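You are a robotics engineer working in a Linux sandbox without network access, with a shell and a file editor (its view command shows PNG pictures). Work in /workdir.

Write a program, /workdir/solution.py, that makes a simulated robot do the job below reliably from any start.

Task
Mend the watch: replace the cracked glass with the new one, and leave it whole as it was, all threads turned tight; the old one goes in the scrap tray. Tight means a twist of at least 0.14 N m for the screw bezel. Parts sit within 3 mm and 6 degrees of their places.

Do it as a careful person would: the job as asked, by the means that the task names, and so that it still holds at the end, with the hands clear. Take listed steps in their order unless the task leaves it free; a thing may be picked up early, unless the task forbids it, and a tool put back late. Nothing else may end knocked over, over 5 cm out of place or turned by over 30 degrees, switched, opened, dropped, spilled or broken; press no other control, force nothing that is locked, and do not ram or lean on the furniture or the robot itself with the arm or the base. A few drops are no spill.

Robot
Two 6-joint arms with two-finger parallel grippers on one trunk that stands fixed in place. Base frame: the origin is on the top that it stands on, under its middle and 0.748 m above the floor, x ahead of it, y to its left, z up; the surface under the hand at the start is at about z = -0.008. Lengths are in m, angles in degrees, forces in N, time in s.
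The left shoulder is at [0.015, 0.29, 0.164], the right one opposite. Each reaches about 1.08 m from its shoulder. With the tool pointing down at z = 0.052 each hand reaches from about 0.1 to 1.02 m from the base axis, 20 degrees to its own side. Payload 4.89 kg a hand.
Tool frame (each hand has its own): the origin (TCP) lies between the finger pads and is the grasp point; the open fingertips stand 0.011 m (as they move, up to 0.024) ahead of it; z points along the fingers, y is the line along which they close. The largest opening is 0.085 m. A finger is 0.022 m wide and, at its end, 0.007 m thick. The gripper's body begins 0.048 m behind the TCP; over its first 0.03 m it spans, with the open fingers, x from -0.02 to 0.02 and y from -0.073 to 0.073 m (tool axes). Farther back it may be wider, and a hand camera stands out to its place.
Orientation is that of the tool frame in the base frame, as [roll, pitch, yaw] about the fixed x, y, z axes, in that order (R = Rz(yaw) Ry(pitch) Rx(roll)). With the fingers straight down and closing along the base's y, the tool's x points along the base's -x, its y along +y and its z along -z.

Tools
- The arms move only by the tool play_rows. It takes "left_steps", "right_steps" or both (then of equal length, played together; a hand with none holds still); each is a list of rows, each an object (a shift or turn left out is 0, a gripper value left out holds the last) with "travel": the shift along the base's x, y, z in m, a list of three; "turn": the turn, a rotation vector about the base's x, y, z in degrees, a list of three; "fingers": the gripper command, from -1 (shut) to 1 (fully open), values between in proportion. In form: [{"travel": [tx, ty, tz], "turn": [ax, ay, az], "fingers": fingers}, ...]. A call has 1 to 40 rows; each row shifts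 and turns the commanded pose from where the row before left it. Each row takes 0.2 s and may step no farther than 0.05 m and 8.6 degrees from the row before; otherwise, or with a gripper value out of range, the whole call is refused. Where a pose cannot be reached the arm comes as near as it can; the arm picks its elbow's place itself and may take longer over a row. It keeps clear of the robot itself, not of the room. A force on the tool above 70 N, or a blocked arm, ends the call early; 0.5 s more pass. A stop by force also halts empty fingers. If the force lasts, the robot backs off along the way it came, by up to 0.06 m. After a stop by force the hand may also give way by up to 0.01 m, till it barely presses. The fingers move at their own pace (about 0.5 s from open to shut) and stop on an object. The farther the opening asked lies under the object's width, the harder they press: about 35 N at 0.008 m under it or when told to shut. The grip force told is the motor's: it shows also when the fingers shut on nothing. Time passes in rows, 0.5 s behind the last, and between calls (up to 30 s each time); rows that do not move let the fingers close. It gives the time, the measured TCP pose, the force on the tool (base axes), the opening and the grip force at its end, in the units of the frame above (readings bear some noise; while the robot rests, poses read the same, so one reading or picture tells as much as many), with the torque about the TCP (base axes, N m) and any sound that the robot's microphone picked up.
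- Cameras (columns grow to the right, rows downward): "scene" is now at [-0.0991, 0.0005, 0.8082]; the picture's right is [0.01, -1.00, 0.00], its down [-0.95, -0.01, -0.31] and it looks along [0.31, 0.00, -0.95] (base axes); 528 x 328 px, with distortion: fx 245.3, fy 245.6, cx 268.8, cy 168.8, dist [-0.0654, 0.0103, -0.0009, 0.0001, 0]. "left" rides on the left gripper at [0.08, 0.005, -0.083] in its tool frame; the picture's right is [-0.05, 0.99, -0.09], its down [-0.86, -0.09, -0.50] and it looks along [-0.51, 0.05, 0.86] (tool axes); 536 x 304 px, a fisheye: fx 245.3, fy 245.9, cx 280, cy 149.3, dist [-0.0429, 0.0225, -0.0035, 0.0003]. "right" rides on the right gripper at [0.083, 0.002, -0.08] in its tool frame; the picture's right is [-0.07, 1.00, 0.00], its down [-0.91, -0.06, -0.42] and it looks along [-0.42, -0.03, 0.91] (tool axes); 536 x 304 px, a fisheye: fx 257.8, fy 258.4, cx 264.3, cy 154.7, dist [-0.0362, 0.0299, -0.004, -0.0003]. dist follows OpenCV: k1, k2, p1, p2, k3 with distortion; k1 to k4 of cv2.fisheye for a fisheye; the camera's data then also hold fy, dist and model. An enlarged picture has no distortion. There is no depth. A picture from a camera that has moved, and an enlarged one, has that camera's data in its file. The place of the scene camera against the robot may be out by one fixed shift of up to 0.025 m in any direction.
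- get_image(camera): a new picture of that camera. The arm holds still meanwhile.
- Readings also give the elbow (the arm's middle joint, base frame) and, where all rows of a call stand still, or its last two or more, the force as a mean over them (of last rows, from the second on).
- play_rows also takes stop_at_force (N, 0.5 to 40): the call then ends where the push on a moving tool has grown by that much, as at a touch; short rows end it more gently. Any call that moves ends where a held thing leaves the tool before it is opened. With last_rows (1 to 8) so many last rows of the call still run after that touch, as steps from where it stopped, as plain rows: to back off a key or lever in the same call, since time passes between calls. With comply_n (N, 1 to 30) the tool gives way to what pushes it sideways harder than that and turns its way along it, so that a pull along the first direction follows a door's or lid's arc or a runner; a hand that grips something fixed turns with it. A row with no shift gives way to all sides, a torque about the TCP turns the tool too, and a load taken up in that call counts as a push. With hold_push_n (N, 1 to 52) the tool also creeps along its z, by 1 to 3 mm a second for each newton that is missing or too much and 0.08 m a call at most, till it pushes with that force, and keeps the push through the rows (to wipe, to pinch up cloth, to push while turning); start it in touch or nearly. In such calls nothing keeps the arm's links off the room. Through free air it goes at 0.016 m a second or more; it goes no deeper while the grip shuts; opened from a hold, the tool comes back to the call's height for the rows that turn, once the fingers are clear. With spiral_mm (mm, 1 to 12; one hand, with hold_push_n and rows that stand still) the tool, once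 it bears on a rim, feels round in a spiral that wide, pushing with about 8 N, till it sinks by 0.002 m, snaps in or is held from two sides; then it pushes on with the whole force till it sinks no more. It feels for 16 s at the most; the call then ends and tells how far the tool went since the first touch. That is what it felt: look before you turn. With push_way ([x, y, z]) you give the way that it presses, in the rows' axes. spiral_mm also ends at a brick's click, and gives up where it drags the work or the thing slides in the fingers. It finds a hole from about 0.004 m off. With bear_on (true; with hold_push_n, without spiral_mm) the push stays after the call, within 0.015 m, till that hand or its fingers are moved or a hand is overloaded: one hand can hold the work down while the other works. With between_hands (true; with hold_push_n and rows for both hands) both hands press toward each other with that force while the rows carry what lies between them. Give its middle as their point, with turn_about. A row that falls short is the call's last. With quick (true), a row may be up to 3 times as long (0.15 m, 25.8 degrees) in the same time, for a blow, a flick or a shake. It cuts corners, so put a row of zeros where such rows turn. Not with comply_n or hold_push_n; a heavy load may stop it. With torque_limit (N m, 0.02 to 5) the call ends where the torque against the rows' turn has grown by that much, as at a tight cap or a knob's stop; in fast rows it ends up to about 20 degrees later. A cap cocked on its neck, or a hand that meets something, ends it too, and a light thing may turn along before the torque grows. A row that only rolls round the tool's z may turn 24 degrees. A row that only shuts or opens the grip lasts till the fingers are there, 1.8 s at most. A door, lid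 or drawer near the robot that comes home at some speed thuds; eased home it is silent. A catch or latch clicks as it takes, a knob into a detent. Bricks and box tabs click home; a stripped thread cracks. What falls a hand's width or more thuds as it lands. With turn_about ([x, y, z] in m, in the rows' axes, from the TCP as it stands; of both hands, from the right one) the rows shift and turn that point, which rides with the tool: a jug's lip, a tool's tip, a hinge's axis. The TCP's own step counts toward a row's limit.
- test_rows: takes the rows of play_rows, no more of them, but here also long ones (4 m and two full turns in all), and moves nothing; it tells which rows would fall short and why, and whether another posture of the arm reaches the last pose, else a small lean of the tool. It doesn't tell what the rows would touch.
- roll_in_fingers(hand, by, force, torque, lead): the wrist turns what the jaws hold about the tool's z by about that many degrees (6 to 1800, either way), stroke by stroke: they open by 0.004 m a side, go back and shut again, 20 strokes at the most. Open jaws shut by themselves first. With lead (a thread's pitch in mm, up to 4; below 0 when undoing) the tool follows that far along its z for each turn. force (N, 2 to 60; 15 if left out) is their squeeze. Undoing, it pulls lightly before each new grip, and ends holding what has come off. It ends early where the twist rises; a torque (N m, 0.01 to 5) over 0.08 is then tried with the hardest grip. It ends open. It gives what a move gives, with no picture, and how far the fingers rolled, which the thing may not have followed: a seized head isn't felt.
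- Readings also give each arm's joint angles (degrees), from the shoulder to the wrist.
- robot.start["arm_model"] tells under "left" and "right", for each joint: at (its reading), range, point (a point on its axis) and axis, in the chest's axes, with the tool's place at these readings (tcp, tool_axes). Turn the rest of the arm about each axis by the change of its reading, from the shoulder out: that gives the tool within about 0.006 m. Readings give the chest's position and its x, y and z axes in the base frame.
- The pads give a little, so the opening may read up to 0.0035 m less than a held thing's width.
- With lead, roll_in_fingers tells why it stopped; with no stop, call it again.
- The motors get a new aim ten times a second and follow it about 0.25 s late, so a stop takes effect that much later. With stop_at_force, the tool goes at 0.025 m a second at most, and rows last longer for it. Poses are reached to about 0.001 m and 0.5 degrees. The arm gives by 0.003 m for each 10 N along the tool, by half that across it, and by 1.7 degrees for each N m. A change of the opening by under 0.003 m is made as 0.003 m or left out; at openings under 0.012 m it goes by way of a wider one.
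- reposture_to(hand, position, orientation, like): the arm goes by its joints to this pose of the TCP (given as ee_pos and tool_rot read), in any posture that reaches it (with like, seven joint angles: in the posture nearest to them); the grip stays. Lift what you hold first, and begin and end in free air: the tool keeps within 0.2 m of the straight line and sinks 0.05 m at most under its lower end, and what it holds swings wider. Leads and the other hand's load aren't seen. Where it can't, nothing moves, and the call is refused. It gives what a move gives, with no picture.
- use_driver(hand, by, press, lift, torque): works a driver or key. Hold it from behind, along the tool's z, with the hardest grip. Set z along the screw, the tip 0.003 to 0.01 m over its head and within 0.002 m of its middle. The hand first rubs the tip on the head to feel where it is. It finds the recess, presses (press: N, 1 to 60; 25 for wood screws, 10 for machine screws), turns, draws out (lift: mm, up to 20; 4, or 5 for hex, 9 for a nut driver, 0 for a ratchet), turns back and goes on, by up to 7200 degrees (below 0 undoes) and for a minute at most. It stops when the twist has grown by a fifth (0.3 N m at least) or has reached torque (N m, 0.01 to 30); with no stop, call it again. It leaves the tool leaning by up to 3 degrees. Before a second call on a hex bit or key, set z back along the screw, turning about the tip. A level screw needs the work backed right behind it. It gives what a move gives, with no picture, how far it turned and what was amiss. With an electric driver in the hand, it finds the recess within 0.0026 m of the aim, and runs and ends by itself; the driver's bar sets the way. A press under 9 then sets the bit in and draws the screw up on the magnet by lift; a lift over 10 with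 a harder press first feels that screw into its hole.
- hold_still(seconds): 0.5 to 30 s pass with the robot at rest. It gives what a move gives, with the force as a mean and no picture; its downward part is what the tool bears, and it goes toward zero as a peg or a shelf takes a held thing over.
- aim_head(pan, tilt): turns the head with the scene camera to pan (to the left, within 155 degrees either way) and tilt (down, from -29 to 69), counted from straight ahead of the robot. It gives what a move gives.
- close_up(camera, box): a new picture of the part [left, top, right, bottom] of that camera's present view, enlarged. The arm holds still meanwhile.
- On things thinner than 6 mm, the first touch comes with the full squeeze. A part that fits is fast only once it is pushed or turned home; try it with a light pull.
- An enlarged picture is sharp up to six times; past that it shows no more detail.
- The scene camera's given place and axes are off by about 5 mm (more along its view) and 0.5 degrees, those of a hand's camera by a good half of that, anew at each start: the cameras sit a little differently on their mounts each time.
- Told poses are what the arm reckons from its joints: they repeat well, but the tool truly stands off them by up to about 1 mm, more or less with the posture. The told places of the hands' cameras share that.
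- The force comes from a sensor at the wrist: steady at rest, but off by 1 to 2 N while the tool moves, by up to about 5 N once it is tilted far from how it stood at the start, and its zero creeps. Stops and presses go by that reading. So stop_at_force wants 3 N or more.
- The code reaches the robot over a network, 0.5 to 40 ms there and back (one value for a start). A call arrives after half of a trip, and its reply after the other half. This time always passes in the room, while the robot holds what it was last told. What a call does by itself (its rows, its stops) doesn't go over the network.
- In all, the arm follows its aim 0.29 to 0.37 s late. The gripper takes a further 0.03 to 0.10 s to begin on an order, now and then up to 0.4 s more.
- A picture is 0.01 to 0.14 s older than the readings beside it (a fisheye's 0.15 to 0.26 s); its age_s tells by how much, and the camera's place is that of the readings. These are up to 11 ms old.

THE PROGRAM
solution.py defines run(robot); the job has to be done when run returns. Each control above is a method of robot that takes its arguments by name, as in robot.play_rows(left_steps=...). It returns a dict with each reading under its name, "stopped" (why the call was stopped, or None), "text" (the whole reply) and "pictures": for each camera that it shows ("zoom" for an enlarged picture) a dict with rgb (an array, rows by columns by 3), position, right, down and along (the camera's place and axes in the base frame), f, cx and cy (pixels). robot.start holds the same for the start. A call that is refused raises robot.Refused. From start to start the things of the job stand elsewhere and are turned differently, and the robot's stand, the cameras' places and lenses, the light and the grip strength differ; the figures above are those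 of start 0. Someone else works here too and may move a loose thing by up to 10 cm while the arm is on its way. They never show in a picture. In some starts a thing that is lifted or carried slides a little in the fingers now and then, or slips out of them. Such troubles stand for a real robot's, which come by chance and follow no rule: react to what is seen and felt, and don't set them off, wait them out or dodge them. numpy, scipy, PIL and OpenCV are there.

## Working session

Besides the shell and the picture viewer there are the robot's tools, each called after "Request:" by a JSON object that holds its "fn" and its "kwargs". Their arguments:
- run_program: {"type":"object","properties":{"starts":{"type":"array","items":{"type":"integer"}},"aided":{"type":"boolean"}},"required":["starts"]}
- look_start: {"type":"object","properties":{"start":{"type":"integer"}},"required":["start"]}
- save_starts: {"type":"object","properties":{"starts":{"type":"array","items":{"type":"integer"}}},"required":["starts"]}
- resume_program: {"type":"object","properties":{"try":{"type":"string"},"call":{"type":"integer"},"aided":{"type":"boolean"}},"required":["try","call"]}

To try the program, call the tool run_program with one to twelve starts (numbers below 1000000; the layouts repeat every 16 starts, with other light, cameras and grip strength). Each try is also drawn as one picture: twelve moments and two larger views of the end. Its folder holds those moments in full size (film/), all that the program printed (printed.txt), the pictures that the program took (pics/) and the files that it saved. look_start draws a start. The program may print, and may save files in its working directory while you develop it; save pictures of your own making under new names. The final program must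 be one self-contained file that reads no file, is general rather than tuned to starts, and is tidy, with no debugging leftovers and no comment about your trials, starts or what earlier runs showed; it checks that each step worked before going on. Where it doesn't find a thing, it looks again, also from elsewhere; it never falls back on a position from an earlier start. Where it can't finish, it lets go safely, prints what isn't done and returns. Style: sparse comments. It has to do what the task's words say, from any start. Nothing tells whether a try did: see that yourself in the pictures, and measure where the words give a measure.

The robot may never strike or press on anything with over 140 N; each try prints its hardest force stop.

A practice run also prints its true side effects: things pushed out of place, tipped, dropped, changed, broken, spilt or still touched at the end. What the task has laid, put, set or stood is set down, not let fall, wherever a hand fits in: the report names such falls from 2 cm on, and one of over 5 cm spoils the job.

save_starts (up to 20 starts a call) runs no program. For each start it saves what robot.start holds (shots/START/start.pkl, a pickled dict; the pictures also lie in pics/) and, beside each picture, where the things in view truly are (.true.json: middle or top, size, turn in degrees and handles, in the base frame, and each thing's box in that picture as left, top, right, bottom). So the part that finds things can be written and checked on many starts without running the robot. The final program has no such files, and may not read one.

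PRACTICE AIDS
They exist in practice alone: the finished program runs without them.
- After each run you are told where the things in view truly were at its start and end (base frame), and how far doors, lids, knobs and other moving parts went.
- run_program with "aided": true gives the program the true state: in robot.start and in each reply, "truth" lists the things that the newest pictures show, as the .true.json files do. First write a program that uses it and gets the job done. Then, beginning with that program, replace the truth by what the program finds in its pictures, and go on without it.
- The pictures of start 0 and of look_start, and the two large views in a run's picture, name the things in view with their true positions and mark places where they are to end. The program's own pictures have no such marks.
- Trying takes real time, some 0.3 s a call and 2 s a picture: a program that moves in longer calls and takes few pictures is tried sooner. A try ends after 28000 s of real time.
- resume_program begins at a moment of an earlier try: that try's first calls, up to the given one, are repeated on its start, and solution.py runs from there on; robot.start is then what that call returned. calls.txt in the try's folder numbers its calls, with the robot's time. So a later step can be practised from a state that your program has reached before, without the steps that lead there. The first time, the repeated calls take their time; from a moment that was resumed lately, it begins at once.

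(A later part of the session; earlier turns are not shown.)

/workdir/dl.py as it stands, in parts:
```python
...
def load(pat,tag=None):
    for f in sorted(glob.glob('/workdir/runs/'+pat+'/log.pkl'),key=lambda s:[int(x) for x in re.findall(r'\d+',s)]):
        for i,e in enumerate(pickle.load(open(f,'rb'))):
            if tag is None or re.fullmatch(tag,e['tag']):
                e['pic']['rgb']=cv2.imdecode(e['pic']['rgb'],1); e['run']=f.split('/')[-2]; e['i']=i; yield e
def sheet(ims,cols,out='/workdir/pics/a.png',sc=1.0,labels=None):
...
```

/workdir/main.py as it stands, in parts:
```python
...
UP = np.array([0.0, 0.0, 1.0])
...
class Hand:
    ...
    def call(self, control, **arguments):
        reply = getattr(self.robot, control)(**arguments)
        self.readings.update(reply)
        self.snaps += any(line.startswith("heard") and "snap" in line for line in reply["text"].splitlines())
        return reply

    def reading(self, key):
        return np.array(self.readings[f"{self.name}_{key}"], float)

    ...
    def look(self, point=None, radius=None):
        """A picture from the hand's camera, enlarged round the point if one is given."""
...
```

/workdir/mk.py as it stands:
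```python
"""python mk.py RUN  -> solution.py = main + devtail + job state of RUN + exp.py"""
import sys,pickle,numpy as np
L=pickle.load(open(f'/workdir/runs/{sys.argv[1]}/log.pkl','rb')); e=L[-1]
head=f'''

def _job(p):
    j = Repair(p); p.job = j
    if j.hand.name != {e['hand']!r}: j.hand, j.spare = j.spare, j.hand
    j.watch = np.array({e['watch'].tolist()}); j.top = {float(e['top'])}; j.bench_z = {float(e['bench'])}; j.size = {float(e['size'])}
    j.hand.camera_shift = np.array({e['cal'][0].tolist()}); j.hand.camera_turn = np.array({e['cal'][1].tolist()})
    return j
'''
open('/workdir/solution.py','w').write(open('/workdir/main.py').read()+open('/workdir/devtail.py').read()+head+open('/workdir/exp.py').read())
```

Request:
{"fn": "run_program", "kwargs": {"starts": [0,1,3,5,6,8,9,10,12,13,14,15], "aided": true}}

```text
start 0: the program ran to its end; ended at 458 s after 313 calls; force stops 0; side effects: none; picture: runs/035_start0/film.png
truly, at the start (base frame, m): new glass middle [0.167, 0.01, -0.003], turned -59.0 degrees; watch lid middle [0.097, 0.059, 0.033], turned -84.0 degrees; scrap tray top [0.119, -0.2, -0.005], turned -163.0 degrees; leaflet middle [0.437, -0.044, 0.126], turned -95.0 degrees
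truly, at the end (base frame, m): new glass middle [0.096, 0.059, 0.032], turned -58.0 degrees; sealing ring middle [0.096, 0.059, 0.031], turned 11.0 degrees; screw bezel middle [0.15, -0.011, 0.017], turned 21.0 degrees; watch lid middle [0.222, 0.072, -0.001], turned -84.0 degrees; cracked glass middle [0.123, -0.195, 0.001], turned 9.0 degrees; scrap tray top [0.119, -0.2, -0.005], turned -163.0 degrees; leaflet middle [0.437, -0.044, 0.126], turned -95.0 degrees; scrap tray middle [0.119, -0.2, 0.0], turned -163.0 degrees; white frame middle [0.3, -0.97, 0.012], turned -84.0 degrees; lens rest middle [0.408, -0.959, 0.002], turned -84.0 degrees; frame rest middle [0.298, -0.971, -0.001], turned -84.0 degrees
SLIPPED ring
SLIPPED bezel
)
                        ~~~~~~~~~~~^^^^^^^^^^^^^^^^^^^^^^^^^^^^^^^^^^^^^^^^^^^^^^^^^^^^^^^^^^^^^
  File "solution.py", line 513, in survey
    raise Stuck(f"cannot find {name}")
<run_path>.Stuck: cannot find the bezel

start 1: the program ran to its end; ended at 472 s after 327 calls; force stops 0; side effects: none; picture: runs/035_start1/film.png
truly, at the start (base frame, m): new glass middle [0.066, 0.176, 0.004], turned -165.0 degrees; watch lid middle [0.106, 0.076, 0.041], turned -89.0 degrees; cracked glass middle [0.106, 0.076, 0.039], turned -89.0 degrees; scrap tray top [0.12, -0.207, 0.002], turned -96.0 degrees; leaflet middle [0.365, -0.05, 0.129], turned -86.0 degrees
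truly, at the end (base frame, m): new glass middle [0.066, 0.176, 0.004], turned -165.0 degrees; sealing ring middle [0.109, -0.08, 0.001], turned 10.0 degrees; screw bezel middle [0.181, 0.184, 0.003], turned -174.0 degrees; watch lid middle [0.182, -0.032, 0.005], turned -89.0 degrees; cracked glass middle [0.124, -0.203, 0.008], turned 47.0 degrees; scrap tray top [0.12, -0.207, 0.002], turned -96.0 degrees; leaflet middle [0.365, -0.05, 0.129], turned -86.0 degrees; scrap tray middle [0.12, -0.207, 0.007], turned -96.0 degrees; lens rest middle [0.333, -0.964, 0.007], turned -89.0 degrees; white frame middle [0.225, -0.967, 0.02], turned -89.0 degrees; frame rest middle [0.223, -0.967, 0.006], turned -89.0 degrees
SLIPPED ring
^^^^^^^^^^
  File "solution.py", line 752, in put_on
    spot = self.pick(part)
  File "solution.py", line 618, in pick
    raise Stuck(f"the {part.name} is out of reach")
<run_path>.Stuck: the new glass is out of reach

start 3: the program ran to its end; ended at 661 s after 404 calls; force stops 0; side effects: hunter seal is still touched; picture: runs/035_start3/film.png
truly, at the start (base frame, m): new glass middle [0.274, -0.037, -0.004], turned 148.0 degrees; watch lid middle [0.165, 0.156, 0.031], turned -88.0 degrees; cracked glass middle [0.165, 0.156, 0.03], turned -88.0 degrees; scrap tray top [0.191, -0.131, -0.006], turned -82.0 degrees; leaflet middle [0.524, 0.114, 0.133], turned -73.0 degrees
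truly, at the end (base frame, m): new glass middle [0.274, -0.037, -0.004], turned 148.0 degrees; sealing ring middle [0.164, 0.155, 0.029], turned 119.0 degrees; screw bezel middle [0.278, 0.088, -0.005], turned -163.0 degrees; watch lid middle [0.206, 0.024, -0.003], turned -85.0 degrees; cracked glass middle [0.164, 0.155, 0.03], turned 119.0 degrees; scrap tray top [0.191, -0.131, -0.006], turned -82.0 degrees; scrap tray middle [0.191, -0.131, -0.001], turned -82.0 degrees; leaflet middle [0.524, 0.114, 0.133], turned -73.0 degrees; white frame middle [0.3, -0.885, 0.011], turned -88.0 degrees; lens rest middle [0.408, -0.881, 0.0], turned -88.0 degrees; frame rest middle [0.298, -0.885, -0.002], turned -88.0 degrees
_off
    loosen() if on_watch else self.pick(part)
    ~~~~~~^^
  File "solution.py", line 703, in lift_ring
    raise Stuck("the ring does not come off the glass")
<run_path>.Stuck: the ring does not come off the glass

start 5: the program ran to its end; ended at 644 s after 349 calls; force stops 0; side effects: none; picture: runs/035_start5/film.png
truly, at the start (base frame, m): new glass middle [0.267, 0.049, -0.001], turned 111.0 degrees; watch lid middle [0.163, 0.142, 0.034], turned -84.0 degrees; cracked glass middle [0.163, 0.142, 0.033], turned -84.0 degrees; scrap tray top [0.216, -0.125, -0.002], turned -84.0 degrees; leaflet middle [0.437, 0.209, 0.135], turned -80.0 degrees
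truly, at the end (base frame, m): new glass middle [0.164, 0.143, 0.033], turned 110.0 degrees; sealing ring middle [0.163, 0.143, 0.032], turned -54.0 degrees; screw bezel middle [0.163, 0.142, 0.032], turned -87.0 degrees; watch lid middle [0.163, 0.142, 0.034], turned -80.0 degrees; cracked glass middle [0.217, -0.125, 0.003], turned -50.0 degrees; scrap tray top [0.216, -0.125, -0.002], turned -84.0 degrees; scrap tray middle [0.216, -0.125, 0.002], turned -84.0 degrees; leaflet middle [0.437, 0.209, 0.135], turned -80.0 degrees; white frame middle [0.363, -0.887, 0.015], turned -84.0 degrees; frame rest middle [0.361, -0.887, 0.002], turned -84.0 degrees; lens rest middle [0.471, -0.877, 0.004], turned -84.0 degrees
done

start 6: the program ran to its end; ended at 470 s after 291 calls; force stops 0; side effects: none; picture: runs/035_start6/film.png
truly, at the start (base frame, m): new glass middle [0.165, 0.071, 0.006], turned -9.0 degrees; sealing ring middle [0.094, 0.115, 0.04], turned -97.0 degrees; watch lid middle [0.094, 0.115, 0.042], turned -97.0 degrees; cracked glass middle [0.094, 0.115, 0.041], turned -97.0 degrees; scrap tray top [0.115, -0.11, 0.004], turned 30.0 degrees; leaflet middle [0.38, 0.096, 0.136], turned -108.0 degrees
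truly, at the end (base frame, m): new glass middle [0.094, 0.114, 0.041], turned -12.0 degrees; sealing ring middle [0.094, 0.115, 0.04], turned -59.0 degrees; screw bezel middle [0.094, 0.115, 0.043], turned -42.0 degrees; watch lid middle [0.207, 0.16, 0.007], turned -97.0 degrees; cracked glass middle [0.118, -0.108, 0.01], turned -86.0 degrees; scrap tray top [0.115, -0.11, 0.004], turned 30.0 degrees; scrap tray middle [0.115, -0.11, 0.009], turned 30.0 degrees; leaflet middle [0.38, 0.096, 0.136], turned -108.0 degrees; lens rest middle [0.179, -0.946, 0.009], turned -97.0 degrees
    self.put_on(BEZEL, self.tighten_bezel)
    ~~~~~~~~~~~^^^^^^^^^^^^^^^^^^^^^^^^^^^
  File "solution.py", line 759, in put_on
    raise Stuck(f"the {part.name} is not seated")
<run_path>.Stuck: the bezel is not seated

start 8: the program ran to its end; ended at 531 s after 291 calls; force stops 0; side effects: none; picture: runs/035_start8/film.png
truly, at the start (base frame, m): new glass middle [0.137, 0.003, -0.001], turned 32.0 degrees; watch lid middle [0.136, 0.148, 0.038], turned -84.0 degrees; cracked glass middle [0.136, 0.148, 0.037], turned -84.0 degrees; scrap tray top [0.178, -0.148, -0.002], turned -93.0 degrees; leaflet middle [0.416, 0.049, 0.116], turned -69.0 degrees
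truly, at the end (base frame, m): new glass middle [0.136, 0.149, 0.037], turned 32.0 degrees; sealing ring middle [0.136, 0.149, 0.035], turned -48.0 degrees; screw bezel middle [0.136, 0.148, 0.036], turned -25.0 degrees; watch lid middle [0.214, 0.04, 0.001], turned -83.0 degrees; cracked glass middle [0.179, -0.147, 0.004], turned -22.0 degrees; scrap tray top [0.178, -0.148, -0.002], turned -93.0 degrees; leaflet middle [0.416, 0.049, 0.116], turned -69.0 degrees; scrap tray middle [0.178, -0.148, 0.003], turned -93.0 degrees; white frame middle [0.35, -0.879, 0.015], turned -84.0 degrees; frame rest middle [0.348, -0.879, 0.001], turned -84.0 degrees; lens rest middle [0.458, -0.867, 0.003], turned -84.0 degrees
    self.put_on(BEZEL, self.tighten_bezel)
    ~~~~~~~~~~~^^^^^^^^^^^^^^^^^^^^^^^^^^^
  File "solution.py", line 759, in put_on
    raise Stuck(f"the {part.name} is not seated")
<run_path>.Stuck: the bezel is not seated

start 9: the program ran to its end; ended at 509 s after 267 calls; force stops 0; side effects: none; picture: runs/035_start9/film.png
truly, at the start (base frame, m): new glass middle [0.284, -0.009, -0.004], turned -99.0 degrees; sealing ring middle [0.196, 0.131, 0.031], turned -97.0 degrees; watch lid middle [0.196, 0.131, 0.034], turned -97.0 degrees; cracked glass middle [0.196, 0.131, 0.033], turned -97.0 degrees; scrap tray top [0.17, -0.138, -0.006], turned -92.0 degrees; leaflet middle [0.551, -0.034, 0.134], turned -90.0 degrees
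truly, at the end (base frame, m): new glass middle [0.196, 0.132, 0.033], turned -100.0 degrees; sealing ring middle [0.196, 0.131, 0.031], turned -80.0 degrees; screw bezel middle [0.196, 0.131, 0.033], turned 21.0 degrees; watch lid middle [0.119, 0.016, -0.003], turned -98.0 degrees; cracked glass middle [0.172, -0.137, 0.0], turned -78.0 degrees; scrap tray top [0.17, -0.138, -0.006], turned -92.0 degrees; scrap tray middle [0.17, -0.138, -0.001], turned -92.0 degrees; leaflet middle [0.551, -0.034, 0.134], turned -90.0 degrees; lens rest middle [0.28, -0.931, 0.0], turned -97.0 degrees; white frame middle [0.173, -0.918, 0.011], turned -97.0 degrees; frame rest middle [0.171, -0.918, -0.002], turned -97.0 degrees
    self.put_on(BEZEL, self.tighten_bezel)
    ~~~~~~~~~~~^^^^^^^^^^^^^^^^^^^^^^^^^^^
  File "solution.py", line 759, in put_on
    raise Stuck(f"the {part.name} is not seated")
<run_path>.Stuck: the bezel is not seated

start 10: the program ran to its end; ended at 870 s after 504 calls; force stops 0; side effects: none; picture: runs/035_start10/film.png
truly, at the start (base frame, m): new glass middle [0.194, 0.026, 0.0], turned 10.0 degrees; sealing ring middle [0.154, 0.125, 0.035], turned -92.0 degrees; watch lid middle [0.154, 0.125, 0.037], turned -92.0 degrees; cracked glass middle [0.154, 0.125, 0.036], turned -92.0 degrees; scrap tray top [0.12, -0.18, -0.001], turned -109.0 degrees; leaflet middle [0.481, 0.082, 0.135], turned -88.0 degrees
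truly, at the end (base frame, m): new glass middle [0.154, 0.126, 0.036], turned 10.0 degrees; sealing ring middle [0.154, 0.126, 0.035], turned 175.0 degrees; screw bezel middle [0.154, 0.125, 0.035], turned 61.0 degrees; watch lid middle [0.154, 0.125, 0.037], turned -91.0 degrees; cracked glass middle [0.122, -0.175, 0.004], turned 178.0 degrees; scrap tray top [0.12, -0.18, -0.001], turned -109.0 degrees; leaflet middle [0.481, 0.082, 0.135], turned -88.0 degrees; scrap tray middle [0.12, -0.18, 0.004], turned -109.0 degrees; lens rest middle [0.324, -0.926, 0.004], turned -92.0 degrees; white frame middle [0.216, -0.922, 0.015], turned -92.0 degrees; frame rest middle [0.214, -0.922, 0.002], turned -92.0 degrees
done

start 12: the program ran to its end; ended at 560 s after 317 calls; force stops 0; side effects: none; picture: runs/035_start12/film.png
truly, at the start (base frame, m): new glass middle [0.262, -0.004, 0.005], turned 3.0 degrees; watch lid middle [0.167, 0.115, 0.041], turned -94.0 degrees; cracked glass middle [0.167, 0.115, 0.039], turned -94.0 degrees; scrap tray top [0.168, -0.169, 0.004], turned -103.0 degrees; leaflet middle [0.454, 0.018, 0.123], turned -78.0 degrees
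truly, at the end (base frame, m): new glass middle [0.167, 0.116, 0.039], turned 3.0 degrees; sealing ring middle [0.167, 0.116, 0.038], turned -79.0 degrees; screw bezel middle [0.167, 0.115, 0.038], turned -117.0 degrees; watch lid middle [0.167, 0.115, 0.041], turned -97.0 degrees; cracked glass middle [0.169, -0.165, 0.009], turned -76.0 degrees; scrap tray top [0.168, -0.169, 0.004], turned -103.0 degrees; leaflet middle [0.454, 0.018, 0.123], turned -78.0 degrees; scrap tray middle [0.168, -0.169, 0.009], turned -103.0 degrees; lens rest middle [0.306, -0.94, 0.009], turned -94.0 degrees; white frame middle [0.198, -0.933, 0.02], turned -94.0 degrees; frame rest middle [0.196, -0.933, 0.007], turned -94.0 degrees
done

start 13: the program ran to its end; ended at 570 s after 281 calls; force stops 0; side effects: none; picture: runs/035_start13/film.png
truly, at the start (base frame, m): new glass middle [0.048, -0.165, 0.001], turned -107.0 degrees; sealing ring middle [0.159, 0.021, 0.034], turned -95.0 degrees; watch lid middle [0.159, 0.021, 0.036], turned -95.0 degrees; cracked glass middle [0.159, 0.021, 0.035], turned -95.0 degrees; scrap tray top [0.213, -0.192, -0.001], turned -17.0 degrees; leaflet middle [0.469, -0.042, 0.125], turned -102.0 degrees
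truly, at the end (base frame, m): new glass middle [0.159, 0.021, 0.035], turned -102.0 degrees; sealing ring middle [0.159, 0.021, 0.034], turned -25.0 degrees; screw bezel middle [0.159, 0.021, 0.035], turned -25.0 degrees; watch lid middle [0.254, -0.024, 0.002], turned -95.0 degrees; cracked glass middle [0.215, -0.187, 0.005], turned 29.0 degrees; scrap tray top [0.213, -0.192, -0.001], turned -17.0 degrees; scrap tray middle [0.213, -0.192, 0.004], turned -17.0 degrees; leaflet middle [0.469, -0.042, 0.125], turned -102.0 degrees; lens rest middle [0.274, -1.037, 0.005], turned -95.0 degrees
    self.put_on(BEZEL, self.tighten_bezel)
    ~~~~~~~~~~~^^^^^^^^^^^^^^^^^^^^^^^^^^^
  File "solution.py", line 759, in put_on
    raise Stuck(f"the {part.name} is not seated")
<run_path>.Stuck: the bezel is not seated

start 14: the program ran to its end; ended at 668 s after 405 calls; force stops 0; side effects: hunter seal is still touched; picture: runs/035_start14/film.png
truly, at the start (base frame, m): new glass middle [0.267, 0.08, -0.003], turned 27.0 degrees; watch lid middle [0.178, 0.11, 0.036], turned -83.0 degrees; cracked glass middle [0.178, 0.11, 0.034], turned -83.0 degrees; scrap tray top [0.226, -0.166, -0.005], turned -95.0 degrees; leaflet middle [0.499, 0.137, 0.129], turned -64.0 degrees; scrap tray middle [0.226, -0.166, 0.0], turned -95.0 degrees
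truly, at the end (base frame, m): new glass middle [0.267, 0.08, -0.003], turned 27.0 degrees; sealing ring middle [0.177, 0.11, 0.033], turned 96.0 degrees; screw bezel middle [0.286, 0.176, -0.005], turned 26.0 degrees; watch lid middle [0.231, -0.024, -0.002], turned -83.0 degrees; cracked glass middle [0.177, 0.11, 0.034], turned 96.0 degrees; scrap tray top [0.226, -0.166, -0.005], turned -95.0 degrees; scrap tray middle [0.226, -0.166, 0.0], turned -95.0 degrees; leaflet middle [0.499, 0.137, 0.129], turned -64.0 degrees; white frame middle [0.394, -0.917, 0.011], turned -83.0 degrees; frame rest middle [0.392, -0.917, -0.002], turned -83.0 degrees; lens rest middle [0.502, -0.905, 0.0], turned -83.0 degrees
_off
    loosen() if on_watch else self.pick(part)
    ~~~~~~^^
  File "solution.py", line 703, in lift_ring
    raise Stuck("the ring does not come off the glass")
<run_path>.Stuck: the ring does not come off the glass

start 15: the program ran to its end; ended at 629 s after 353 calls; force stops 0; side effects: none; picture: runs/035_start15/film.png
truly, at the start (base frame, m): new glass middle [0.203, 0.007, -0.003], turned -141.0 degrees; sealing ring middle [0.164, 0.117, 0.03], turned -95.0 degrees; watch lid middle [0.164, 0.117, 0.032], turned -95.0 degrees; cracked glass middle [0.164, 0.117, 0.031], turned -95.0 degrees; scrap tray top [0.118, -0.126, -0.005], turned -104.0 degrees; leaflet middle [0.458, 0.074, 0.118], turned -85.0 degrees
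truly, at the end (base frame, m): new glass middle [0.164, 0.117, 0.031], turned -140.0 degrees; sealing ring middle [0.164, 0.117, 0.03], turned 60.0 degrees; screw bezel middle [0.164, 0.117, 0.031], turned 81.0 degrees; watch lid middle [0.238, 0.016, -0.002], turned -95.0 degrees; cracked glass middle [0.123, -0.123, 0.001], turned 62.0 degrees; scrap tray top [0.118, -0.126, -0.005], turned -104.0 degrees; scrap tray middle [0.118, -0.126, 0.0], turned -104.0 degrees; leaflet middle [0.458, 0.074, 0.118], turned -85.0 degrees; lens rest middle [0.278, -0.941, 0.001], turned -95.0 degrees; white frame middle [0.171, -0.932, 0.012], turned -95.0 degrees; frame rest middle [0.169, -0.932, -0.001], turned -95.0 degrees
    self.put_on(BEZEL, self.tighten_bezel)
    ~~~~~~~~~~~^^^^^^^^^^^^^^^^^^^^^^^^^^^
  File "solution.py", line 759, in put_on
    raise Stuck(f"the {part.name} is not seated")
<run_path>.Stuck: the bezel is not seated
```

```bash
cd /workdir; for r in 6 8 9 13 15 5 12; do echo == $r; grep "gauge bezel\|settle bezel\|in hand bezel\| roll " runs/035_start$r/trace.txt | sed "s/{'by'.*}//; s/F \[.*\] Tz//; s/fit_bezel.put_on.//; s/remove_bezel.take_off.//" | cut -c1-230; done; for r in 0 1 3 5 6 8 9 10 12 13 14 15; do echo $r $(grep "## shift" runs/035_start$r/trace.txt | awk '{print $3}'); done
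```

```text
== 6
    ## gauge bezel -0.2
116 unscrew_bezel roll  t190 l [94.0, 115.1, 60.6] [-179.9, 0.2, -89.5]  0.01 op 63.6 0.0  ['fingers rolled: -811.0', 'strokes: 6']
117 unscrew_bezel roll  t224 l [94.3, 114.8, 66.7] [179.8, 0.4, -89.5]  -0.01 op 50.4 28.5 STOP ['fingers rolled: -360.0', 'strokes: 3', 'stopped: it has come off its thread and is still held']
    ## in hand bezel [0.5 0.  0. ] 0.54
    ## settle bezel 3.7 3.6
286 tighten_bezel roll  t448 l [91.5, 114.1, 70.1] [179.8, -0.3, 150.1]  0.01 op 0.0 19.1 STOP ['fingers rolled: 30.0', 'strokes: 1', 'stopped: the grip shut on nothing']
287 tighten_bezel roll  t463 l [91.6, 114.0, 70.4] [179.8, -0.3, 146.5]  0.0 op 0.0 23.6 STOP ['fingers rolled: 0.0', 'strokes: 1', 'stopped: the grip shut on nothing']
288 tighten_bezel roll  t465 l [91.6, 114.0, 70.4] [179.8, -0.3, 146.5]  0.0 op 0.0 23.6 STOP ['fingers rolled: 0.0', 'strokes: 0', 'stopped: the jaws are shut, and hold nothing']
289 tighten_bezel roll  t468 l [91.6, 114.0, 70.4] [179.8, -0.3, 146.5]  0.0 op 0.0 23.5 STOP ['fingers rolled: 0.0', 'strokes: 0', 'stopped: the jaws are shut, and hold nothing']
== 8
    ## gauge bezel -0.0
107 unscrew_bezel roll  t191 l [135.9, 148.1, 56.4] [-179.9, 0.3, -80.0]  0.0 op 67.2 0.1  ['fingers rolled: -1000.0', 'strokes: 6']
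108 unscrew_bezel roll  t208 l [135.8, 148.4, 61.6] [179.9, 0.0, -80.2]  -0.01 op 53.2 41.0 STOP ['fingers rolled: -180.0', 'strokes: 2', 'stopped: it has come off its thread and is still held']
    ## in hand bezel [-0.5  0.2  0. ] 0.59
    ## settle bezel 3.4 3.4
286 tighten_bezel roll  t487 l [135.9, 148.8, 56.3] [179.5, 0.0, -19.5]  0.0 op 67.2 0.1  ['fingers rolled: 920.0', 'strokes: 6']
287 tighten_bezel roll  t524 l [137.0, 152.9, 66.7] [-178.6, 0.3, 172.8]  -0.01 op 0.0 34.1 STOP ['fingers rolled: 226.0', 'strokes: 3', 'stopped: the grip shut on nothing']
288 tighten_bezel roll  t526 l [137.0, 152.9, 66.7] [-178.6, 0.3, 172.8]  0.0 op 0.0 34.0 STOP ['fingers rolled: 0.0', 'strokes: 0', 'stopped: the jaws are shut, and hold nothing']
289 tighten_bezel roll  t528 l [137.0, 152.9, 66.7] [-178.6, 0.3, 172.8]  -0.01 op 0.0 33.3 STOP ['fingers rolled: 0.0', 'strokes: 0', 'stopped: the jaws are shut, and hold nothing']
== 9
    ## gauge bezel -0.0
112 unscrew_bezel roll  t196 l [195.7, 131.7, 52.5] [179.3, 0.9, -69.2]  -0.02 op 66.8 0.1  ['fingers rolled: -1011.0', 'strokes: 7']
113 unscrew_bezel roll  t227 l [196.1, 130.3, 58.9] [179.3, 0.9, -69.3]  -0.02 op 52.4 37.3 STOP ['fingers rolled: -360.0', 'strokes: 3', 'stopped: it has come off its thread and is still held']
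    ## in hand bezel [-0.5  0.5  0. ] 0.6
    ## settle bezel 3.7 3.7
262 tighten_bezel roll  t474 l [196.4, 131.1, 55.2] [179.2, 0.1, -9.6]  -0.02 op 66.4 0.1  ['fingers rolled: 880.0', 'strokes: 6']
263 tighten_bezel roll  t490 l [196.9, 132.9, 62.3] [-179.4, 0.3, 170.5]  -0.02 op 0.0 27.5 STOP ['fingers rolled: 0.0', 'strokes: 0', 'stopped: the grip shut on nothing']
264 tighten_bezel roll  t505 l [197.1, 132.8, 62.7] [-179.4, 0.3, 167.7]  -0.01 op 0.0 30.4 STOP ['fingers rolled: 1.0', 'strokes: 1', 'stopped: the grip shut on nothing']
265 tighten_bezel roll  t507 l [197.1, 132.9, 62.7] [-179.4, 0.3, 167.7]  -0.01 op 0.0 30.4 STOP ['fingers rolled: 0.0', 'strokes: 0', 'stopped: the jaws are shut, and hold nothing']
== 13
    ## gauge bezel -0.2
107 unscrew_bezel roll  t188 l [158.5, 21.3, 54.4] [-179.2, -0.2, -89.5]  0.0 op 73.6 0.1  ['fingers rolled: -811.0', 'strokes: 6']
108 unscrew_bezel roll  t238 l [158.6, 21.3, 61.3] [-179.4, -0.2, -89.7]  -0.01 op 49.6 30.9 STOP ['fingers rolled: -540.0', 'strokes: 4', 'stopped: it has come off its thread and is still held']
    ## in hand bezel [ 0.2 -0.2  0. ] 0.61
    ## settle bezel 3.7 3.7
276 tighten_bezel roll  t548 l [158.4, 21.3, 64.3] [-179.9, 0.0, 149.6]  0.0 op 0.0 21.4 STOP ['fingers rolled: 886.0', 'strokes: 7', 'stopped: the grip shut on nothing']
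277 tighten_bezel roll  t563 l [158.6, 21.0, 64.8] [-179.9, 0.0, 145.9]  0.01 op 0.0 25.4 STOP ['fingers rolled: 0.0', 'strokes: 1', 'stopped: the grip shut on nothing']
278 tighten_bezel roll  t565 l [158.6, 21.0, 64.8] [-179.9, 0.0, 145.9]  0.0 op 0.0 25.0 STOP ['fingers rolled: 0.0', 'strokes: 0', 'stopped: the jaws are shut, and hold nothing']
279 tighten_bezel roll  t568 l [158.6, 21.0, 64.8] [-179.9, 0.0, 145.9]  0.01 op 0.0 25.3 STOP ['fingers rolled: 0.0', 'strokes: 0', 'stopped: the jaws are shut, and hold nothing']
== 15
    ## gauge bezel -0.3
117 unscrew_bezel roll  t191 l [164.3, 116.9, 51.1] [-179.5, 0.3, -79.1]  -0.01 op 73.2 0.1  ['fingers rolled: -821.0', 'strokes: 6']
118 unscrew_bezel roll  t224 l [165.0, 116.3, 56.9] [179.6, 0.8, -79.2]  -0.01 op 49.6 42.2 STOP ['fingers rolled: -360.0', 'strokes: 3', 'stopped: it has come off its thread and is still held']
    ## in hand bezel [ 0.5 -0.2  0. ] 0.63
    ## settle bezel 3.7 3.6
348 tighten_bezel roll  t606 l [164.0, 116.1, 60.8] [180.0, 0.2, 160.5]  0.0 op 0.0 33.2 STOP ['fingers rolled: 650.0', 'strokes: 5', 'stopped: the grip shut on nothing']
349 tighten_bezel roll  t622 l [164.0, 116.1, 61.3] [-180.0, 0.1, 158.1]  0.02 op 0.0 34.7 STOP ['fingers rolled: 1.0', 'strokes: 1', 'stopped: the grip shut on nothing']
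350 tighten_bezel roll  t624 l [164.0, 116.1, 61.3] [-180.0, 0.1, 158.1]  0.01 op 0.0 34.6 STOP ['fingers rolled: 0.0', 'strokes: 0', 'stopped: the jaws are shut, and hold nothing']
351 tighten_bezel roll  t626 l [164.0, 116.1, 61.3] [-180.0, 0.1, 158.1]  0.02 op 0.0 34.3 STOP ['fingers rolled: 0.0', 'strokes: 0', 'stopped: the jaws are shut, and hold nothing']
== 5
    ## gauge bezel -0.0
117 unscrew_bezel roll  t194 l [163.2, 142.7, 54.6] [179.2, -0.1, -70.8]  -0.01 op 72.5 0.1  ['fingers rolled: -1010.0', 'strokes: 6']
118 unscrew_bezel roll  t227 l [163.2, 142.6, 60.6] [179.7, 0.0, -70.9]  -0.01 op 48.0 34.4 STOP ['fingers rolled: -360.0', 'strokes: 3', 'stopped: it has come off its thread and is still held']
    ## in hand bezel [ 0.  -0.7  0. ] 0.58
    ## settle bezel 3.2 2.1
301 tighten_bezel roll  t539 l [163.0, 142.5, 53.8] [-179.8, 0.7, -14.9]  0.0 op 71.3 0.0  ['fingers rolled: 990.0', 'strokes: 7']
302 tighten_bezel roll  t584 l [163.3, 142.5, 53.5] [-179.8, -0.6, 150.3]  0.0 op 71.3 0.1 STOP ['fingers rolled: 361.0', 'strokes: 5', 'stopped: the twist at the wrist rose to the torque asked for']
    ## gauge bezel -0.0
== 12
    ## gauge bezel -0.3
107 unscrew_bezel roll  t193 l [166.7, 115.4, 65.0] [179.8, -0.1, -79.1]  0.01 op 49.3 32.4 STOP ['fingers rolled: -1000.0', 'strokes: 6', 'stopped: it has come off its thread and is still held']
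    ## in hand bezel [ 0.2 -0.2  0. ] 0.65
    ## settle bezel 6.8 1.2
269 tighten_bezel roll  t477 l [165.8, 115.5, 58.2] [180.0, 0.2, -19.9]  -0.01 op 72.8 0.1  ['fingers rolled: 1010.0', 'strokes: 7']
270 tighten_bezel roll  t499 l [166.1, 115.5, 58.2] [-179.9, -0.4, 142.4]  -0.01 op 71.7 0.1 STOP ['fingers rolled: 8.0', 'strokes: 2', 'stopped: the twist at the wrist rose to the torque asked for']
    ## gauge bezel -0.3
0 0.3 0.3
1 6.5 4.5 2.1 2.0 4.7 4.7 0.6 0.7
3 4.2 4.2 3.1 3.6 1.0 1.3 5.4 4.7 4.5 4.9 4.3 4.5 2.1 8.1 1.3 1.3 4.8 0.9 5.1 4.8
5 6.0 5.5 0.6 0.9
6 0.4 0.3
8 6.3 0.6 0.6
9 1.3 1.3
10 6.0 3.5 4.8 4.8 4.9 5.6 4.9 4.3 2.7 3.9 2.5 5.1 0.9 0.8
12 inf 0.8 0.8
13 5.0 1.1 1.1
14 5.0 4.8 0.8 0.8 5.3 4.7 5.1 4.7 5.0 5.7 5.3 5.2 5.0 4.3 5.3 5.0 4.3
15 4.6 4.8 2.5 4.1 4.4 1.5 1.8
```

```bash
cd /workdir && for r in 0 1; do echo == $r; grep -B8 -A3 "SLIPPED" runs/035_start$r/trace.txt | sed "s/F \[.*\] Tz//" | cut -c1-200; done
```

```text
== 0
    ## shift 0.3
151 remove_ring/take_off/lift_ring play  t274 l [96.4, 59.6, 63.9] [-179.9, -0.2, -0.2]  -0.05 op 43.9 19.1  
153 remove_ring/take_off/<lambda>/park/carry play  t275 l [96.3, 59.6, 66.2] [-179.9, -0.2, -0.2]  -0.04 op 43.9 18.9  
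        > sealing ring [97, 60, 47] 0 -79.0
155 remove_ring/take_off/<lambda>/park/carry/travel play  t277 l [165.2, 160.2, 66.2] [180.0, -0.1, -0.2]  -0.02 op 44.5 19.8  
        > sealing ring [166, 161, 47] 0 -79.0
156 remove_ring/take_off/<lambda>/park/lower play {'stop_at_force': 4} t280 l [165.5, 160.4, 33.7] [180.0, -0.1, -0.2]  -0.02 op 38.0 0.2 STOP ['stopped in row 11 (left hand): the held thing left the 
        > sealing ring [166, 163, -5] 0 -79.0
    ## SLIPPED ring
157 remove_ring/take_off play  t281 l [165.4, 160.3, 79.6] [180.0, -0.2, -0.2]  -0.01 op 38.0 0.0  
160 remove_ring/take_off/pick/locate/survey/travel play  t283 l [220.3, -0.5, 280.3] [-179.9, -0.2, -0.2]  -0.02 op 38.0 0.1  
161 remove_ring/take_off/pick/locate/survey play  t284 l [220.3, -0.5, 280.2] [-179.9, -0.2, -0.2]  -0.01 op 20.0 0.0  
--
276 fit_bezel/put_on/pick/grasp/straddle/travel play  t426 l [231.0, -39.0, 33.2] [-179.7, 0.0, 0.1]  -0.04 op 65.3 0.1  
277 fit_bezel/put_on/pick/grasp/straddle play {'stop_at_force': 4.0} t430 l [231.0, -39.0, 14.9] [-179.7, 0.0, 0.2]  -0.03 op 65.3 0.1  
278 fit_bezel/put_on/pick/grasp play  t431 l [231.0, -39.0, 14.9] [-179.7, 0.0, 0.2]  -0.03 op 49.7 30.1  
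        > screw bezel [230, -39, -4] 0 11.0
279 fit_bezel/put_on/carry play  t433 l [231.1, -39.1, 67.9] [-179.7, 0.0, 0.2]  -0.05 op 49.7 30.1  
        > screw bezel [230, -39, 49] 0 11.0
282 fit_bezel/put_on/carry/travel play  t435 l [132.0, 34.4, 67.7] [-179.8, -0.1, 0.2]  -0.02 op 40.4 0.0 STOP ['stopped in row 6 (left hand): the held thing left the tool; the commanded pose is now t
        > screw bezel [159, -7, 17] 90 21.0
    ## SLIPPED bezel
283 fit_bezel/put_on play  t436 l [132.1, 34.1, 79.7] [-179.7, 0.0, 0.2]  -0.04 op 40.4 0.0  
        > screw bezel [150, -11, 17] 90 21.0
286 fit_bezel/put_on/pick/locate/survey/travel play  t438 l [220.3, 0.2, 280.5] [-179.9, 0.0, 0.1]  -0.02 op 40.4 0.1  
== 1
        > sealing ring [105, 75, 51] 0 48.0
222 remove_ring/take_off/lift_ring close_up
    ## shift 0.7
223 remove_ring/take_off/lift_ring play  t400 l [106.0, 75.9, 71.2] [179.9, 0.2, 59.9]  0.01 op 45.6 17.4  
225 remove_ring/take_off/<lambda>/park/carry play  t401 l [105.6, 76.2, 74.3] [179.9, 0.2, 59.9]  0.01 op 45.6 17.4  
        > sealing ring [105, 75, 54] 0 48.0
227 remove_ring/take_off/<lambda>/park/carry/travel play  t403 l [110.1, -76.9, 74.4] [-179.8, 0.2, 30.4]  0.01 op 39.2 0.1 STOP ['stopped in row 7 (left hand): the held thing left the tool; the comma
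        > sealing ring [132, -75, 1] 0 25.0
    ## SLIPPED ring
228 remove_ring/take_off play  t404 l [109.8, -76.3, 87.2] [-179.9, 0.3, 30.4]  0.01 op 39.2 0.1  
231 remove_ring/take_off/pick/locate/survey/travel play  t406 l [219.8, 0.3, 279.8] [179.7, 0.0, 0.2]  0.01 op 39.2 0.0  
232 remove_ring/take_off/pick/locate/survey play  t407 l [219.6, 0.3, 280.0] [179.9, -0.1, 0.1]  0.01 op 19.9 0.1  
```

```bash
cd /workdir && for r in 6 9; do echo == $r; grep -A13 "in hand bezel" runs/035_start$r/trace.txt | sed "s/fit_bezel.put_on.//" | cut -c1-260; done; grep -h "## settle" runs/035_*/trace.txt | sort | awk '{printf "%s | ", $0}' | sed 's/ *## settle//g'
```

```text
== 6
    ## in hand bezel [0.5 0.  0. ] 0.54
283 settle/lower play {'stop_at_force': 3.5} t426 l [94.1, 115.0, 61.8] [180.0, -0.1, 0.3] F [0.9, 0.5, 0.0] Tz 0.02 op 50.4 24.2 STOP 
        > screw bezel [94, 115, 43] 0 -11.0
284 settle play {'hold_push_n': 10, 'comply_n': 1.25} t429 l [94.1, 115.1, 61.7] [179.8, -0.2, 0.3] F [1.0, -1.2, 8.1] Tz 0.01 op 50.4 24.1  
285 settle play  t430 l [94.1, 115.7, 63.6] [179.7, -0.2, 0.3] F [2.4, -3.9, -1.6] Tz 0.0 op 50.4 24.7  
        > screw bezel [94, 115, 45] 0 -11.0
    ## settle bezel 3.7 3.6
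286 tighten_bezel roll {'by': 1400, 'force': 20, 'lead': 1.0, 'torque': 0.2} t448 l [91.5, 114.1, 70.1] [179.8, -0.3, 150.1] F [0.7, 0.2, 0.0] Tz 0.01 op 0.0 19.1 STOP ['fingers rolled: 30.0', 'strokes: 1', 'stopped: the grip shut on nothing']
        > screw bezel [94, 115, 43] 0 -42.0
287 tighten_bezel roll {'by': 1400, 'force': 20, 'lead': 1.0, 'torque': 0.2} t463 l [91.6, 114.0, 70.4] [179.8, -0.3, 146.5] F [0.9, -0.3, -0.2] Tz 0.0 op 0.0 23.6 STOP ['fingers rolled: 0.0', 'strokes: 1', 'stopped: the grip shut on nothing']
288 tighten_bezel roll {'by': 1400, 'force': 20, 'lead': 1.0, 'torque': 0.2} t465 l [91.6, 114.0, 70.4] [179.8, -0.3, 146.5] F [0.9, -0.3, -0.6] Tz 0.0 op 0.0 23.6 STOP ['fingers rolled: 0.0', 'strokes: 0', 'stopped: the jaws are shut, and hold nothing']
289 tighten_bezel roll {'by': 1400, 'force': 20, 'lead': 1.0, 'torque': 0.2} t468 l [91.6, 114.0, 70.4] [179.8, -0.3, 146.5] F [0.8, -0.3, -0.5] Tz 0.0 op 0.0 23.5 STOP ['fingers rolled: 0.0', 'strokes: 0', 'stopped: the jaws are shut, and hold nothing']
290 tighten_bezel/let_go play  t469 l [91.7, 114.0, 70.2] [179.7, -0.3, 146.5] F [0.5, 0.1, 0.2] Tz 0.03 op 62.9 0.0  
        > new glass [94, 114, 41] 0 -12.0
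== 9
    ## in hand bezel [-0.5  0.5  0. ] 0.6
259 settle/lower play {'stop_at_force': 3.5} t411 l [195.8, 130.8, 53.1] [-179.8, 0.2, -29.6] F [1.1, 1.4, 0.0] Tz -0.01 op 52.4 37.5 STOP 
        > screw bezel [196, 131, 35] 0 -176.0
260 settle play {'hold_push_n': 10, 'comply_n': 1.25} t414 l [195.8, 130.9, 53.1] [-179.9, 0.0, -29.6] F [-1.4, -1.1, 8.5] Tz -0.02 op 52.4 37.6  
261 settle play  t415 l [195.9, 131.1, 54.7] [-179.9, 0.0, -29.6] F [0.9, -2.8, 0.2] Tz 0.0 op 52.4 37.3  
        > screw bezel [196, 131, 37] 0 -176.0
    ## settle bezel 3.7 3.7
262 tighten_bezel roll {'by': 1400, 'force': 20, 'lead': 1.0, 'torque': 0.2} t474 l [196.4, 131.1, 55.2] [179.2, 0.1, -9.6] F [0.4, 0.3, 0.2] Tz -0.02 op 66.4 0.1  ['fingers rolled: 880.0', 'strokes: 6']
        > screw bezel [196, 131, 33] 0 24.0
263 tighten_bezel roll {'by': 1400, 'force': 20, 'lead': 1.0, 'torque': 0.2} t490 l [196.9, 132.9, 62.3] [-179.4, 0.3, 170.5] F [-0.8, 0.4, 0.3] Tz -0.02 op 0.0 27.5 STOP ['fingers rolled: 0.0', 'strokes: 0', 'stopped: the grip shut on nothing']
264 tighten_bezel roll {'by': 1400, 'force': 20, 'lead': 1.0, 'torque': 0.2} t505 l [197.1, 132.8, 62.7] [-179.4, 0.3, 167.7] F [0.6, -0.2, 0.8] Tz -0.01 op 0.0 30.4 STOP ['fingers rolled: 1.0', 'strokes: 1', 'stopped: the grip shut on nothing']
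265 tighten_bezel roll {'by': 1400, 'force': 20, 'lead': 1.0, 'torque': 0.2} t507 l [197.1, 132.9, 62.7] [-179.4, 0.3, 167.7] F [0.1, 0.0, 0.7] Tz -0.01 op 0.0 30.4 STOP ['fingers rolled: 0.0', 'strokes: 0', 'stopped: the jaws are shut, and hold nothing']
266 tighten_bezel/let_go play  t508 l [197.1, 132.8, 62.7] [-179.4, 0.3, 167.7] F [-0.4, -0.3, 0.3] Tz -0.01 op 64.7 0.1  
        > new glass [196, 132, 33] 0 -100.0
 bezel 3.0 2.9 | bezel 3.2 2.1 | bezel 3.4 3.4 | bezel 3.7 3.6 | bezel 3.7 3.6 | bezel 3.7 3.7 | bezel 3.7 3.7 | bezel 6.8 1.2 | lid 1.4 1.1 | lid 2.0 1.5 | lid 6.3 -0.5 | new glass -0.1 -0.6 | new glass 0.1 -0.2 | new glass 0.3 -0.0 | new glass 0.3 0.1 | new glass 0.5 -0.0 | new glass 0.5 0.4 | new glass 0.6 0.4 | new glass 0.6 0.5 | new glass 0.8 0.7 | ring -0.1 -0.2 | ring -0.1 -0.3 | ring -0.2 -0.7 | ring -0.3 -0.4 | ring -0.4 -1.7 | ring -0.4 -1.9 | ring -0.5 -1.0 | ring -0.7 -1.1 | ring 0.1 0.1 | 
```

```bash
cd /workdir && cat > exp.py <<'EOF'
def _experiment(p):
    j = _job(p); h = j.hand
    def txt(r): return [l[:150] for l in r['text'].split('\n') if not l.startswith(('clock','left','right','chest','head','truth'))]
    def show(tag, r=None): print(tag, (h.pos*1e3).round(1), h.reading('tool_rot')[2], h.reading('force'), round(h.opening*1e3,1), p.truth['screw bezel']['foot_top_z'], p.truth['screw bezel']['yaw'], r and txt(r))
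    r = h.call('roll_in_fingers', hand='left', by=200, force=20, lead=1.0, torque=0.2); show('roll', r)
EOF
python mk.py 035_start6
```

```text
(no output)
```

Request:
{"fn": "resume_program", "kwargs": {"try": "035_start6", "call": 285, "aided": true}}

```text
start 6: the program ran to its end; ended at 446 s after 1 calls; force stops 0; side effects: none; picture: runs/036_start6/film.png
truly, at the start (base frame, m): new glass middle [0.165, 0.071, 0.006], turned -9.0 degrees; sealing ring middle [0.094, 0.115, 0.04], turned -97.0 degrees; watch lid middle [0.094, 0.115, 0.042], turned -97.0 degrees; cracked glass middle [0.094, 0.115, 0.041], turned -97.0 degrees; scrap tray top [0.115, -0.11, 0.004], turned 30.0 degrees; leaflet middle [0.38, 0.096, 0.136], turned -108.0 degrees
truly, at the end (base frame, m): new glass middle [0.094, 0.115, 0.041], turned -11.0 degrees; sealing ring middle [0.094, 0.115, 0.04], turned -57.0 degrees; screw bezel middle [0.094, 0.115, 0.042], turned 148.0 degrees; watch lid middle [0.207, 0.16, 0.007], turned -97.0 degrees; cracked glass middle [0.118, -0.108, 0.01], turned -86.0 degrees; scrap tray top [0.115, -0.11, 0.004], turned 30.0 degrees; scrap tray middle [0.115, -0.11, 0.009], turned 30.0 degrees; leaflet middle [0.38, 0.096, 0.136], turned -108.0 degrees; lens rest middle [0.179, -0.946, 0.009], turned -97.0 degrees
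truth['screw bezel']['yaw'], r and txt(r))
                                                                                                                                  ~~~~~~~^^^^^^^^^^^^^^^
KeyError: 'screw bezel'
```

```bash
cd /workdir && ls runs/036_start6/film; python -c "
import cv2,glob
for f in sorted(glob.glob('runs/036_start6/film/*')): print(cv2.imread(f).shape,end='')"
```

```text
00_0s.png
01_17s.png
02_44s.png
03_60s.png
04_78s.png
05_94s.png
06_118s.png
07_224s.png
08_266s.png
09_314s.png
10_390s.png
11_446s.png
(400, 640, 3)(400, 640, 3)(400, 640, 3)(400, 640, 3)(400, 640, 3)(400, 640, 3)(400, 640, 3)(400, 640, 3)(400, 640, 3)(400, 640, 3)(400, 640, 3)(400, 640, 3)
```

```bash
cd /workdir && head -3 runs/036_start6/trace.txt | cut -c1-300; cat > exp.py <<'EOF'
def _experiment(p):
    j = _job(p); h = j.hand
    def txt(r): return [l[:110] for l in r['text'].split('\n') if not l.startswith(('clock','left','right','chest','head','truth'))]
    def show(tag, r=None):
        t = p.truth.get('screw bezel', {})
        print(tag, round(p.st['clock']), (h.pos*1e3).round(1), h.reading('tool_rot')[2], h.reading('force'), round(h.opening*1e3,1), t.get('foot_top_z'), t.get('yaw'), r and txt(r))
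    for by in (25, 10, 100, 100, 100, 200):
        r = h.call('roll_in_fingers', hand='left', by=by, force=20, lead=1.0, torque=0.2); show('roll', r)
        h.look(h.pos-0.018*UP, 0.05)
EOF
python mk.py 035_start6
```

```text
1  roll {'by': 200, 'force': 20, 'lead': 1.0, 'torque': 0.2} t446 l [95.4, 114.9, 64.6] [179.9, -0.3, -19.6] F [0.3, 0.1, -0.2] Tz -0.01 op 75.2 0.1  ['fingers rolled: 200.0', 'strokes: 2']
        > watch lid [207, 160, 7] 0 -97.0
        > sealing ring [94, 115, 40] 0 -57.0
```

Request:
{"fn": "resume_program", "kwargs": {"try": "035_start6", "call": 285, "aided": true}}

```text
start 6: the program ran to its end; ended at 466 s after 19 calls; force stops 0; side effects: none; picture: runs/037_start6/film.png
truly, at the start (base frame, m): new glass middle [0.165, 0.071, 0.006], turned -9.0 degrees; sealing ring middle [0.094, 0.115, 0.04], turned -97.0 degrees; watch lid middle [0.094, 0.115, 0.042], turned -97.0 degrees; cracked glass middle [0.094, 0.115, 0.041], turned -97.0 degrees; scrap tray top [0.115, -0.11, 0.004], turned 30.0 degrees; leaflet middle [0.38, 0.096, 0.136], turned -108.0 degrees
truly, at the end (base frame, m): new glass middle [0.095, 0.116, 0.041], turned -9.0 degrees; sealing ring middle [0.094, 0.116, 0.04], turned -47.0 degrees; screw bezel middle [0.094, 0.115, 0.043], turned -25.0 degrees; watch lid middle [0.207, 0.16, 0.007], turned -97.0 degrees; cracked glass middle [0.118, -0.108, 0.01], turned -86.0 degrees; scrap tray top [0.115, -0.11, 0.004], turned 30.0 degrees; scrap tray middle [0.115, -0.11, 0.009], turned 30.0 degrees; leaflet middle [0.38, 0.096, 0.136], turned -108.0 degrees; lens rest middle [0.179, -0.946, 0.009], turned -97.0 degrees
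roll 435 [ 92.4 117.2  65.5] -24.7 [ 0.4  0.4 -0.3] 74.8 [0.038, 0.047] -22.0 ['fingers rolled: 25.0', 'strokes: 1']
roll 452 [ 91.6 116.3  70.5] 36.1 [ 0.3 -0.3 -0.4] 0.0 [0.038, 0.047] -25.0 ['fingers rolled: 0.0', 'strokes: 0', 'stopped: the grip shut on nothing']
roll 455 [ 91.6 116.3  70.5] 36.1 [ 0.  -0.1 -0.3] 0.0 [0.038, 0.047] -25.0 ['fingers rolled: 0.0', 'strokes: 0', 'stopped: the jaws are shut, and hold nothing']
roll 459 [ 91.6 116.3  70.5] 36.1 [ 0.3  0.  -0.6] 0.0 [0.038, 0.047] -25.0 ['fingers rolled: 0.0', 'strokes: 0', 'stopped: the jaws are shut, and hold nothing']
roll 462 [ 91.6 116.3  70.5] 36.2 [ 0.2  0.  -0.4] 0.0 [0.038, 0.047] -25.0 ['fingers rolled: 0.0', 'strokes: 0', 'stopped: the jaws are shut, and hold nothing']
roll 465 [ 91.6 116.3  70.5] 36.1 [ 0.2 -0.1 -0.2] 0.0 [0.038, 0.047] -25.0 ['fingers rolled: 0.0', 'strokes: 0', 'stopped: the jaws are shut, and hold nothing']
```

```bash
cd /workdir && cat > t5.py <<'EOF'
from dl import *
E=[e for e in load('037_*','.*zoom')][:2]+[e for e in load('035_start6','fit_bezel.*askew:zoom')]
sheet([e['pic']['rgb'] for e in E],3,sc=0.9)
EOF
python t5.py; grep "fit_bezel.*\(grasp\|straddle\) " runs/035_start6/trace.txt | cut -c1-200; tail -1 runs/035_start6/trace.txt; grep -A1 "unscrew_bezel.*grasp play" runs/035_start6/trace.txt | cut -c1-200
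```

```text
271 fit_bezel/put_on/pick/grasp/straddle play  t409 l [165.6, -7.6, 89.3] [179.9, -0.1, 0.3] F [0.2, 1.1, -0.4] Tz -0.02 op 66.4 0.0  
275 fit_bezel/put_on/pick/grasp/straddle play {'stop_at_force': 4.0} t415 l [166.8, -8.1, 23.6] [179.9, -0.1, 0.3] F [0.6, 0.3, 0.1] Tz 0.01 op 66.4 0.1  
276 fit_bezel/put_on/pick/grasp play  t416 l [166.8, -8.1, 23.6] [179.9, -0.1, 0.3] F [0.6, 0.8, -0.1] Tz 0.01 op 50.4 24.2  
watch [0.09408881 0.11514678] top 0.04878540340383777 bench -0.0005145965961622298 size 0.057123606260205795
115 remove_bezel/take_off/unscrew_bezel/grasp play  t126 l [93.9, 115.4, 58.3] [179.8, 0.0, 0.1] F [0.3, -0.8, 0.9] Tz 0.04 op 51.2 25.4  
116 remove_bezel/take_off/unscrew_bezel roll {'by': -1080, 'force': 30, 'lead': -1.0} t190 l [94.0, 115.1, 60.6] [-179.9, 0.2, -89.5] F [0.1, -0.1, -0.2] Tz 0.01 op 63.6 0.0  ['fingers rolled: -811.0'
```

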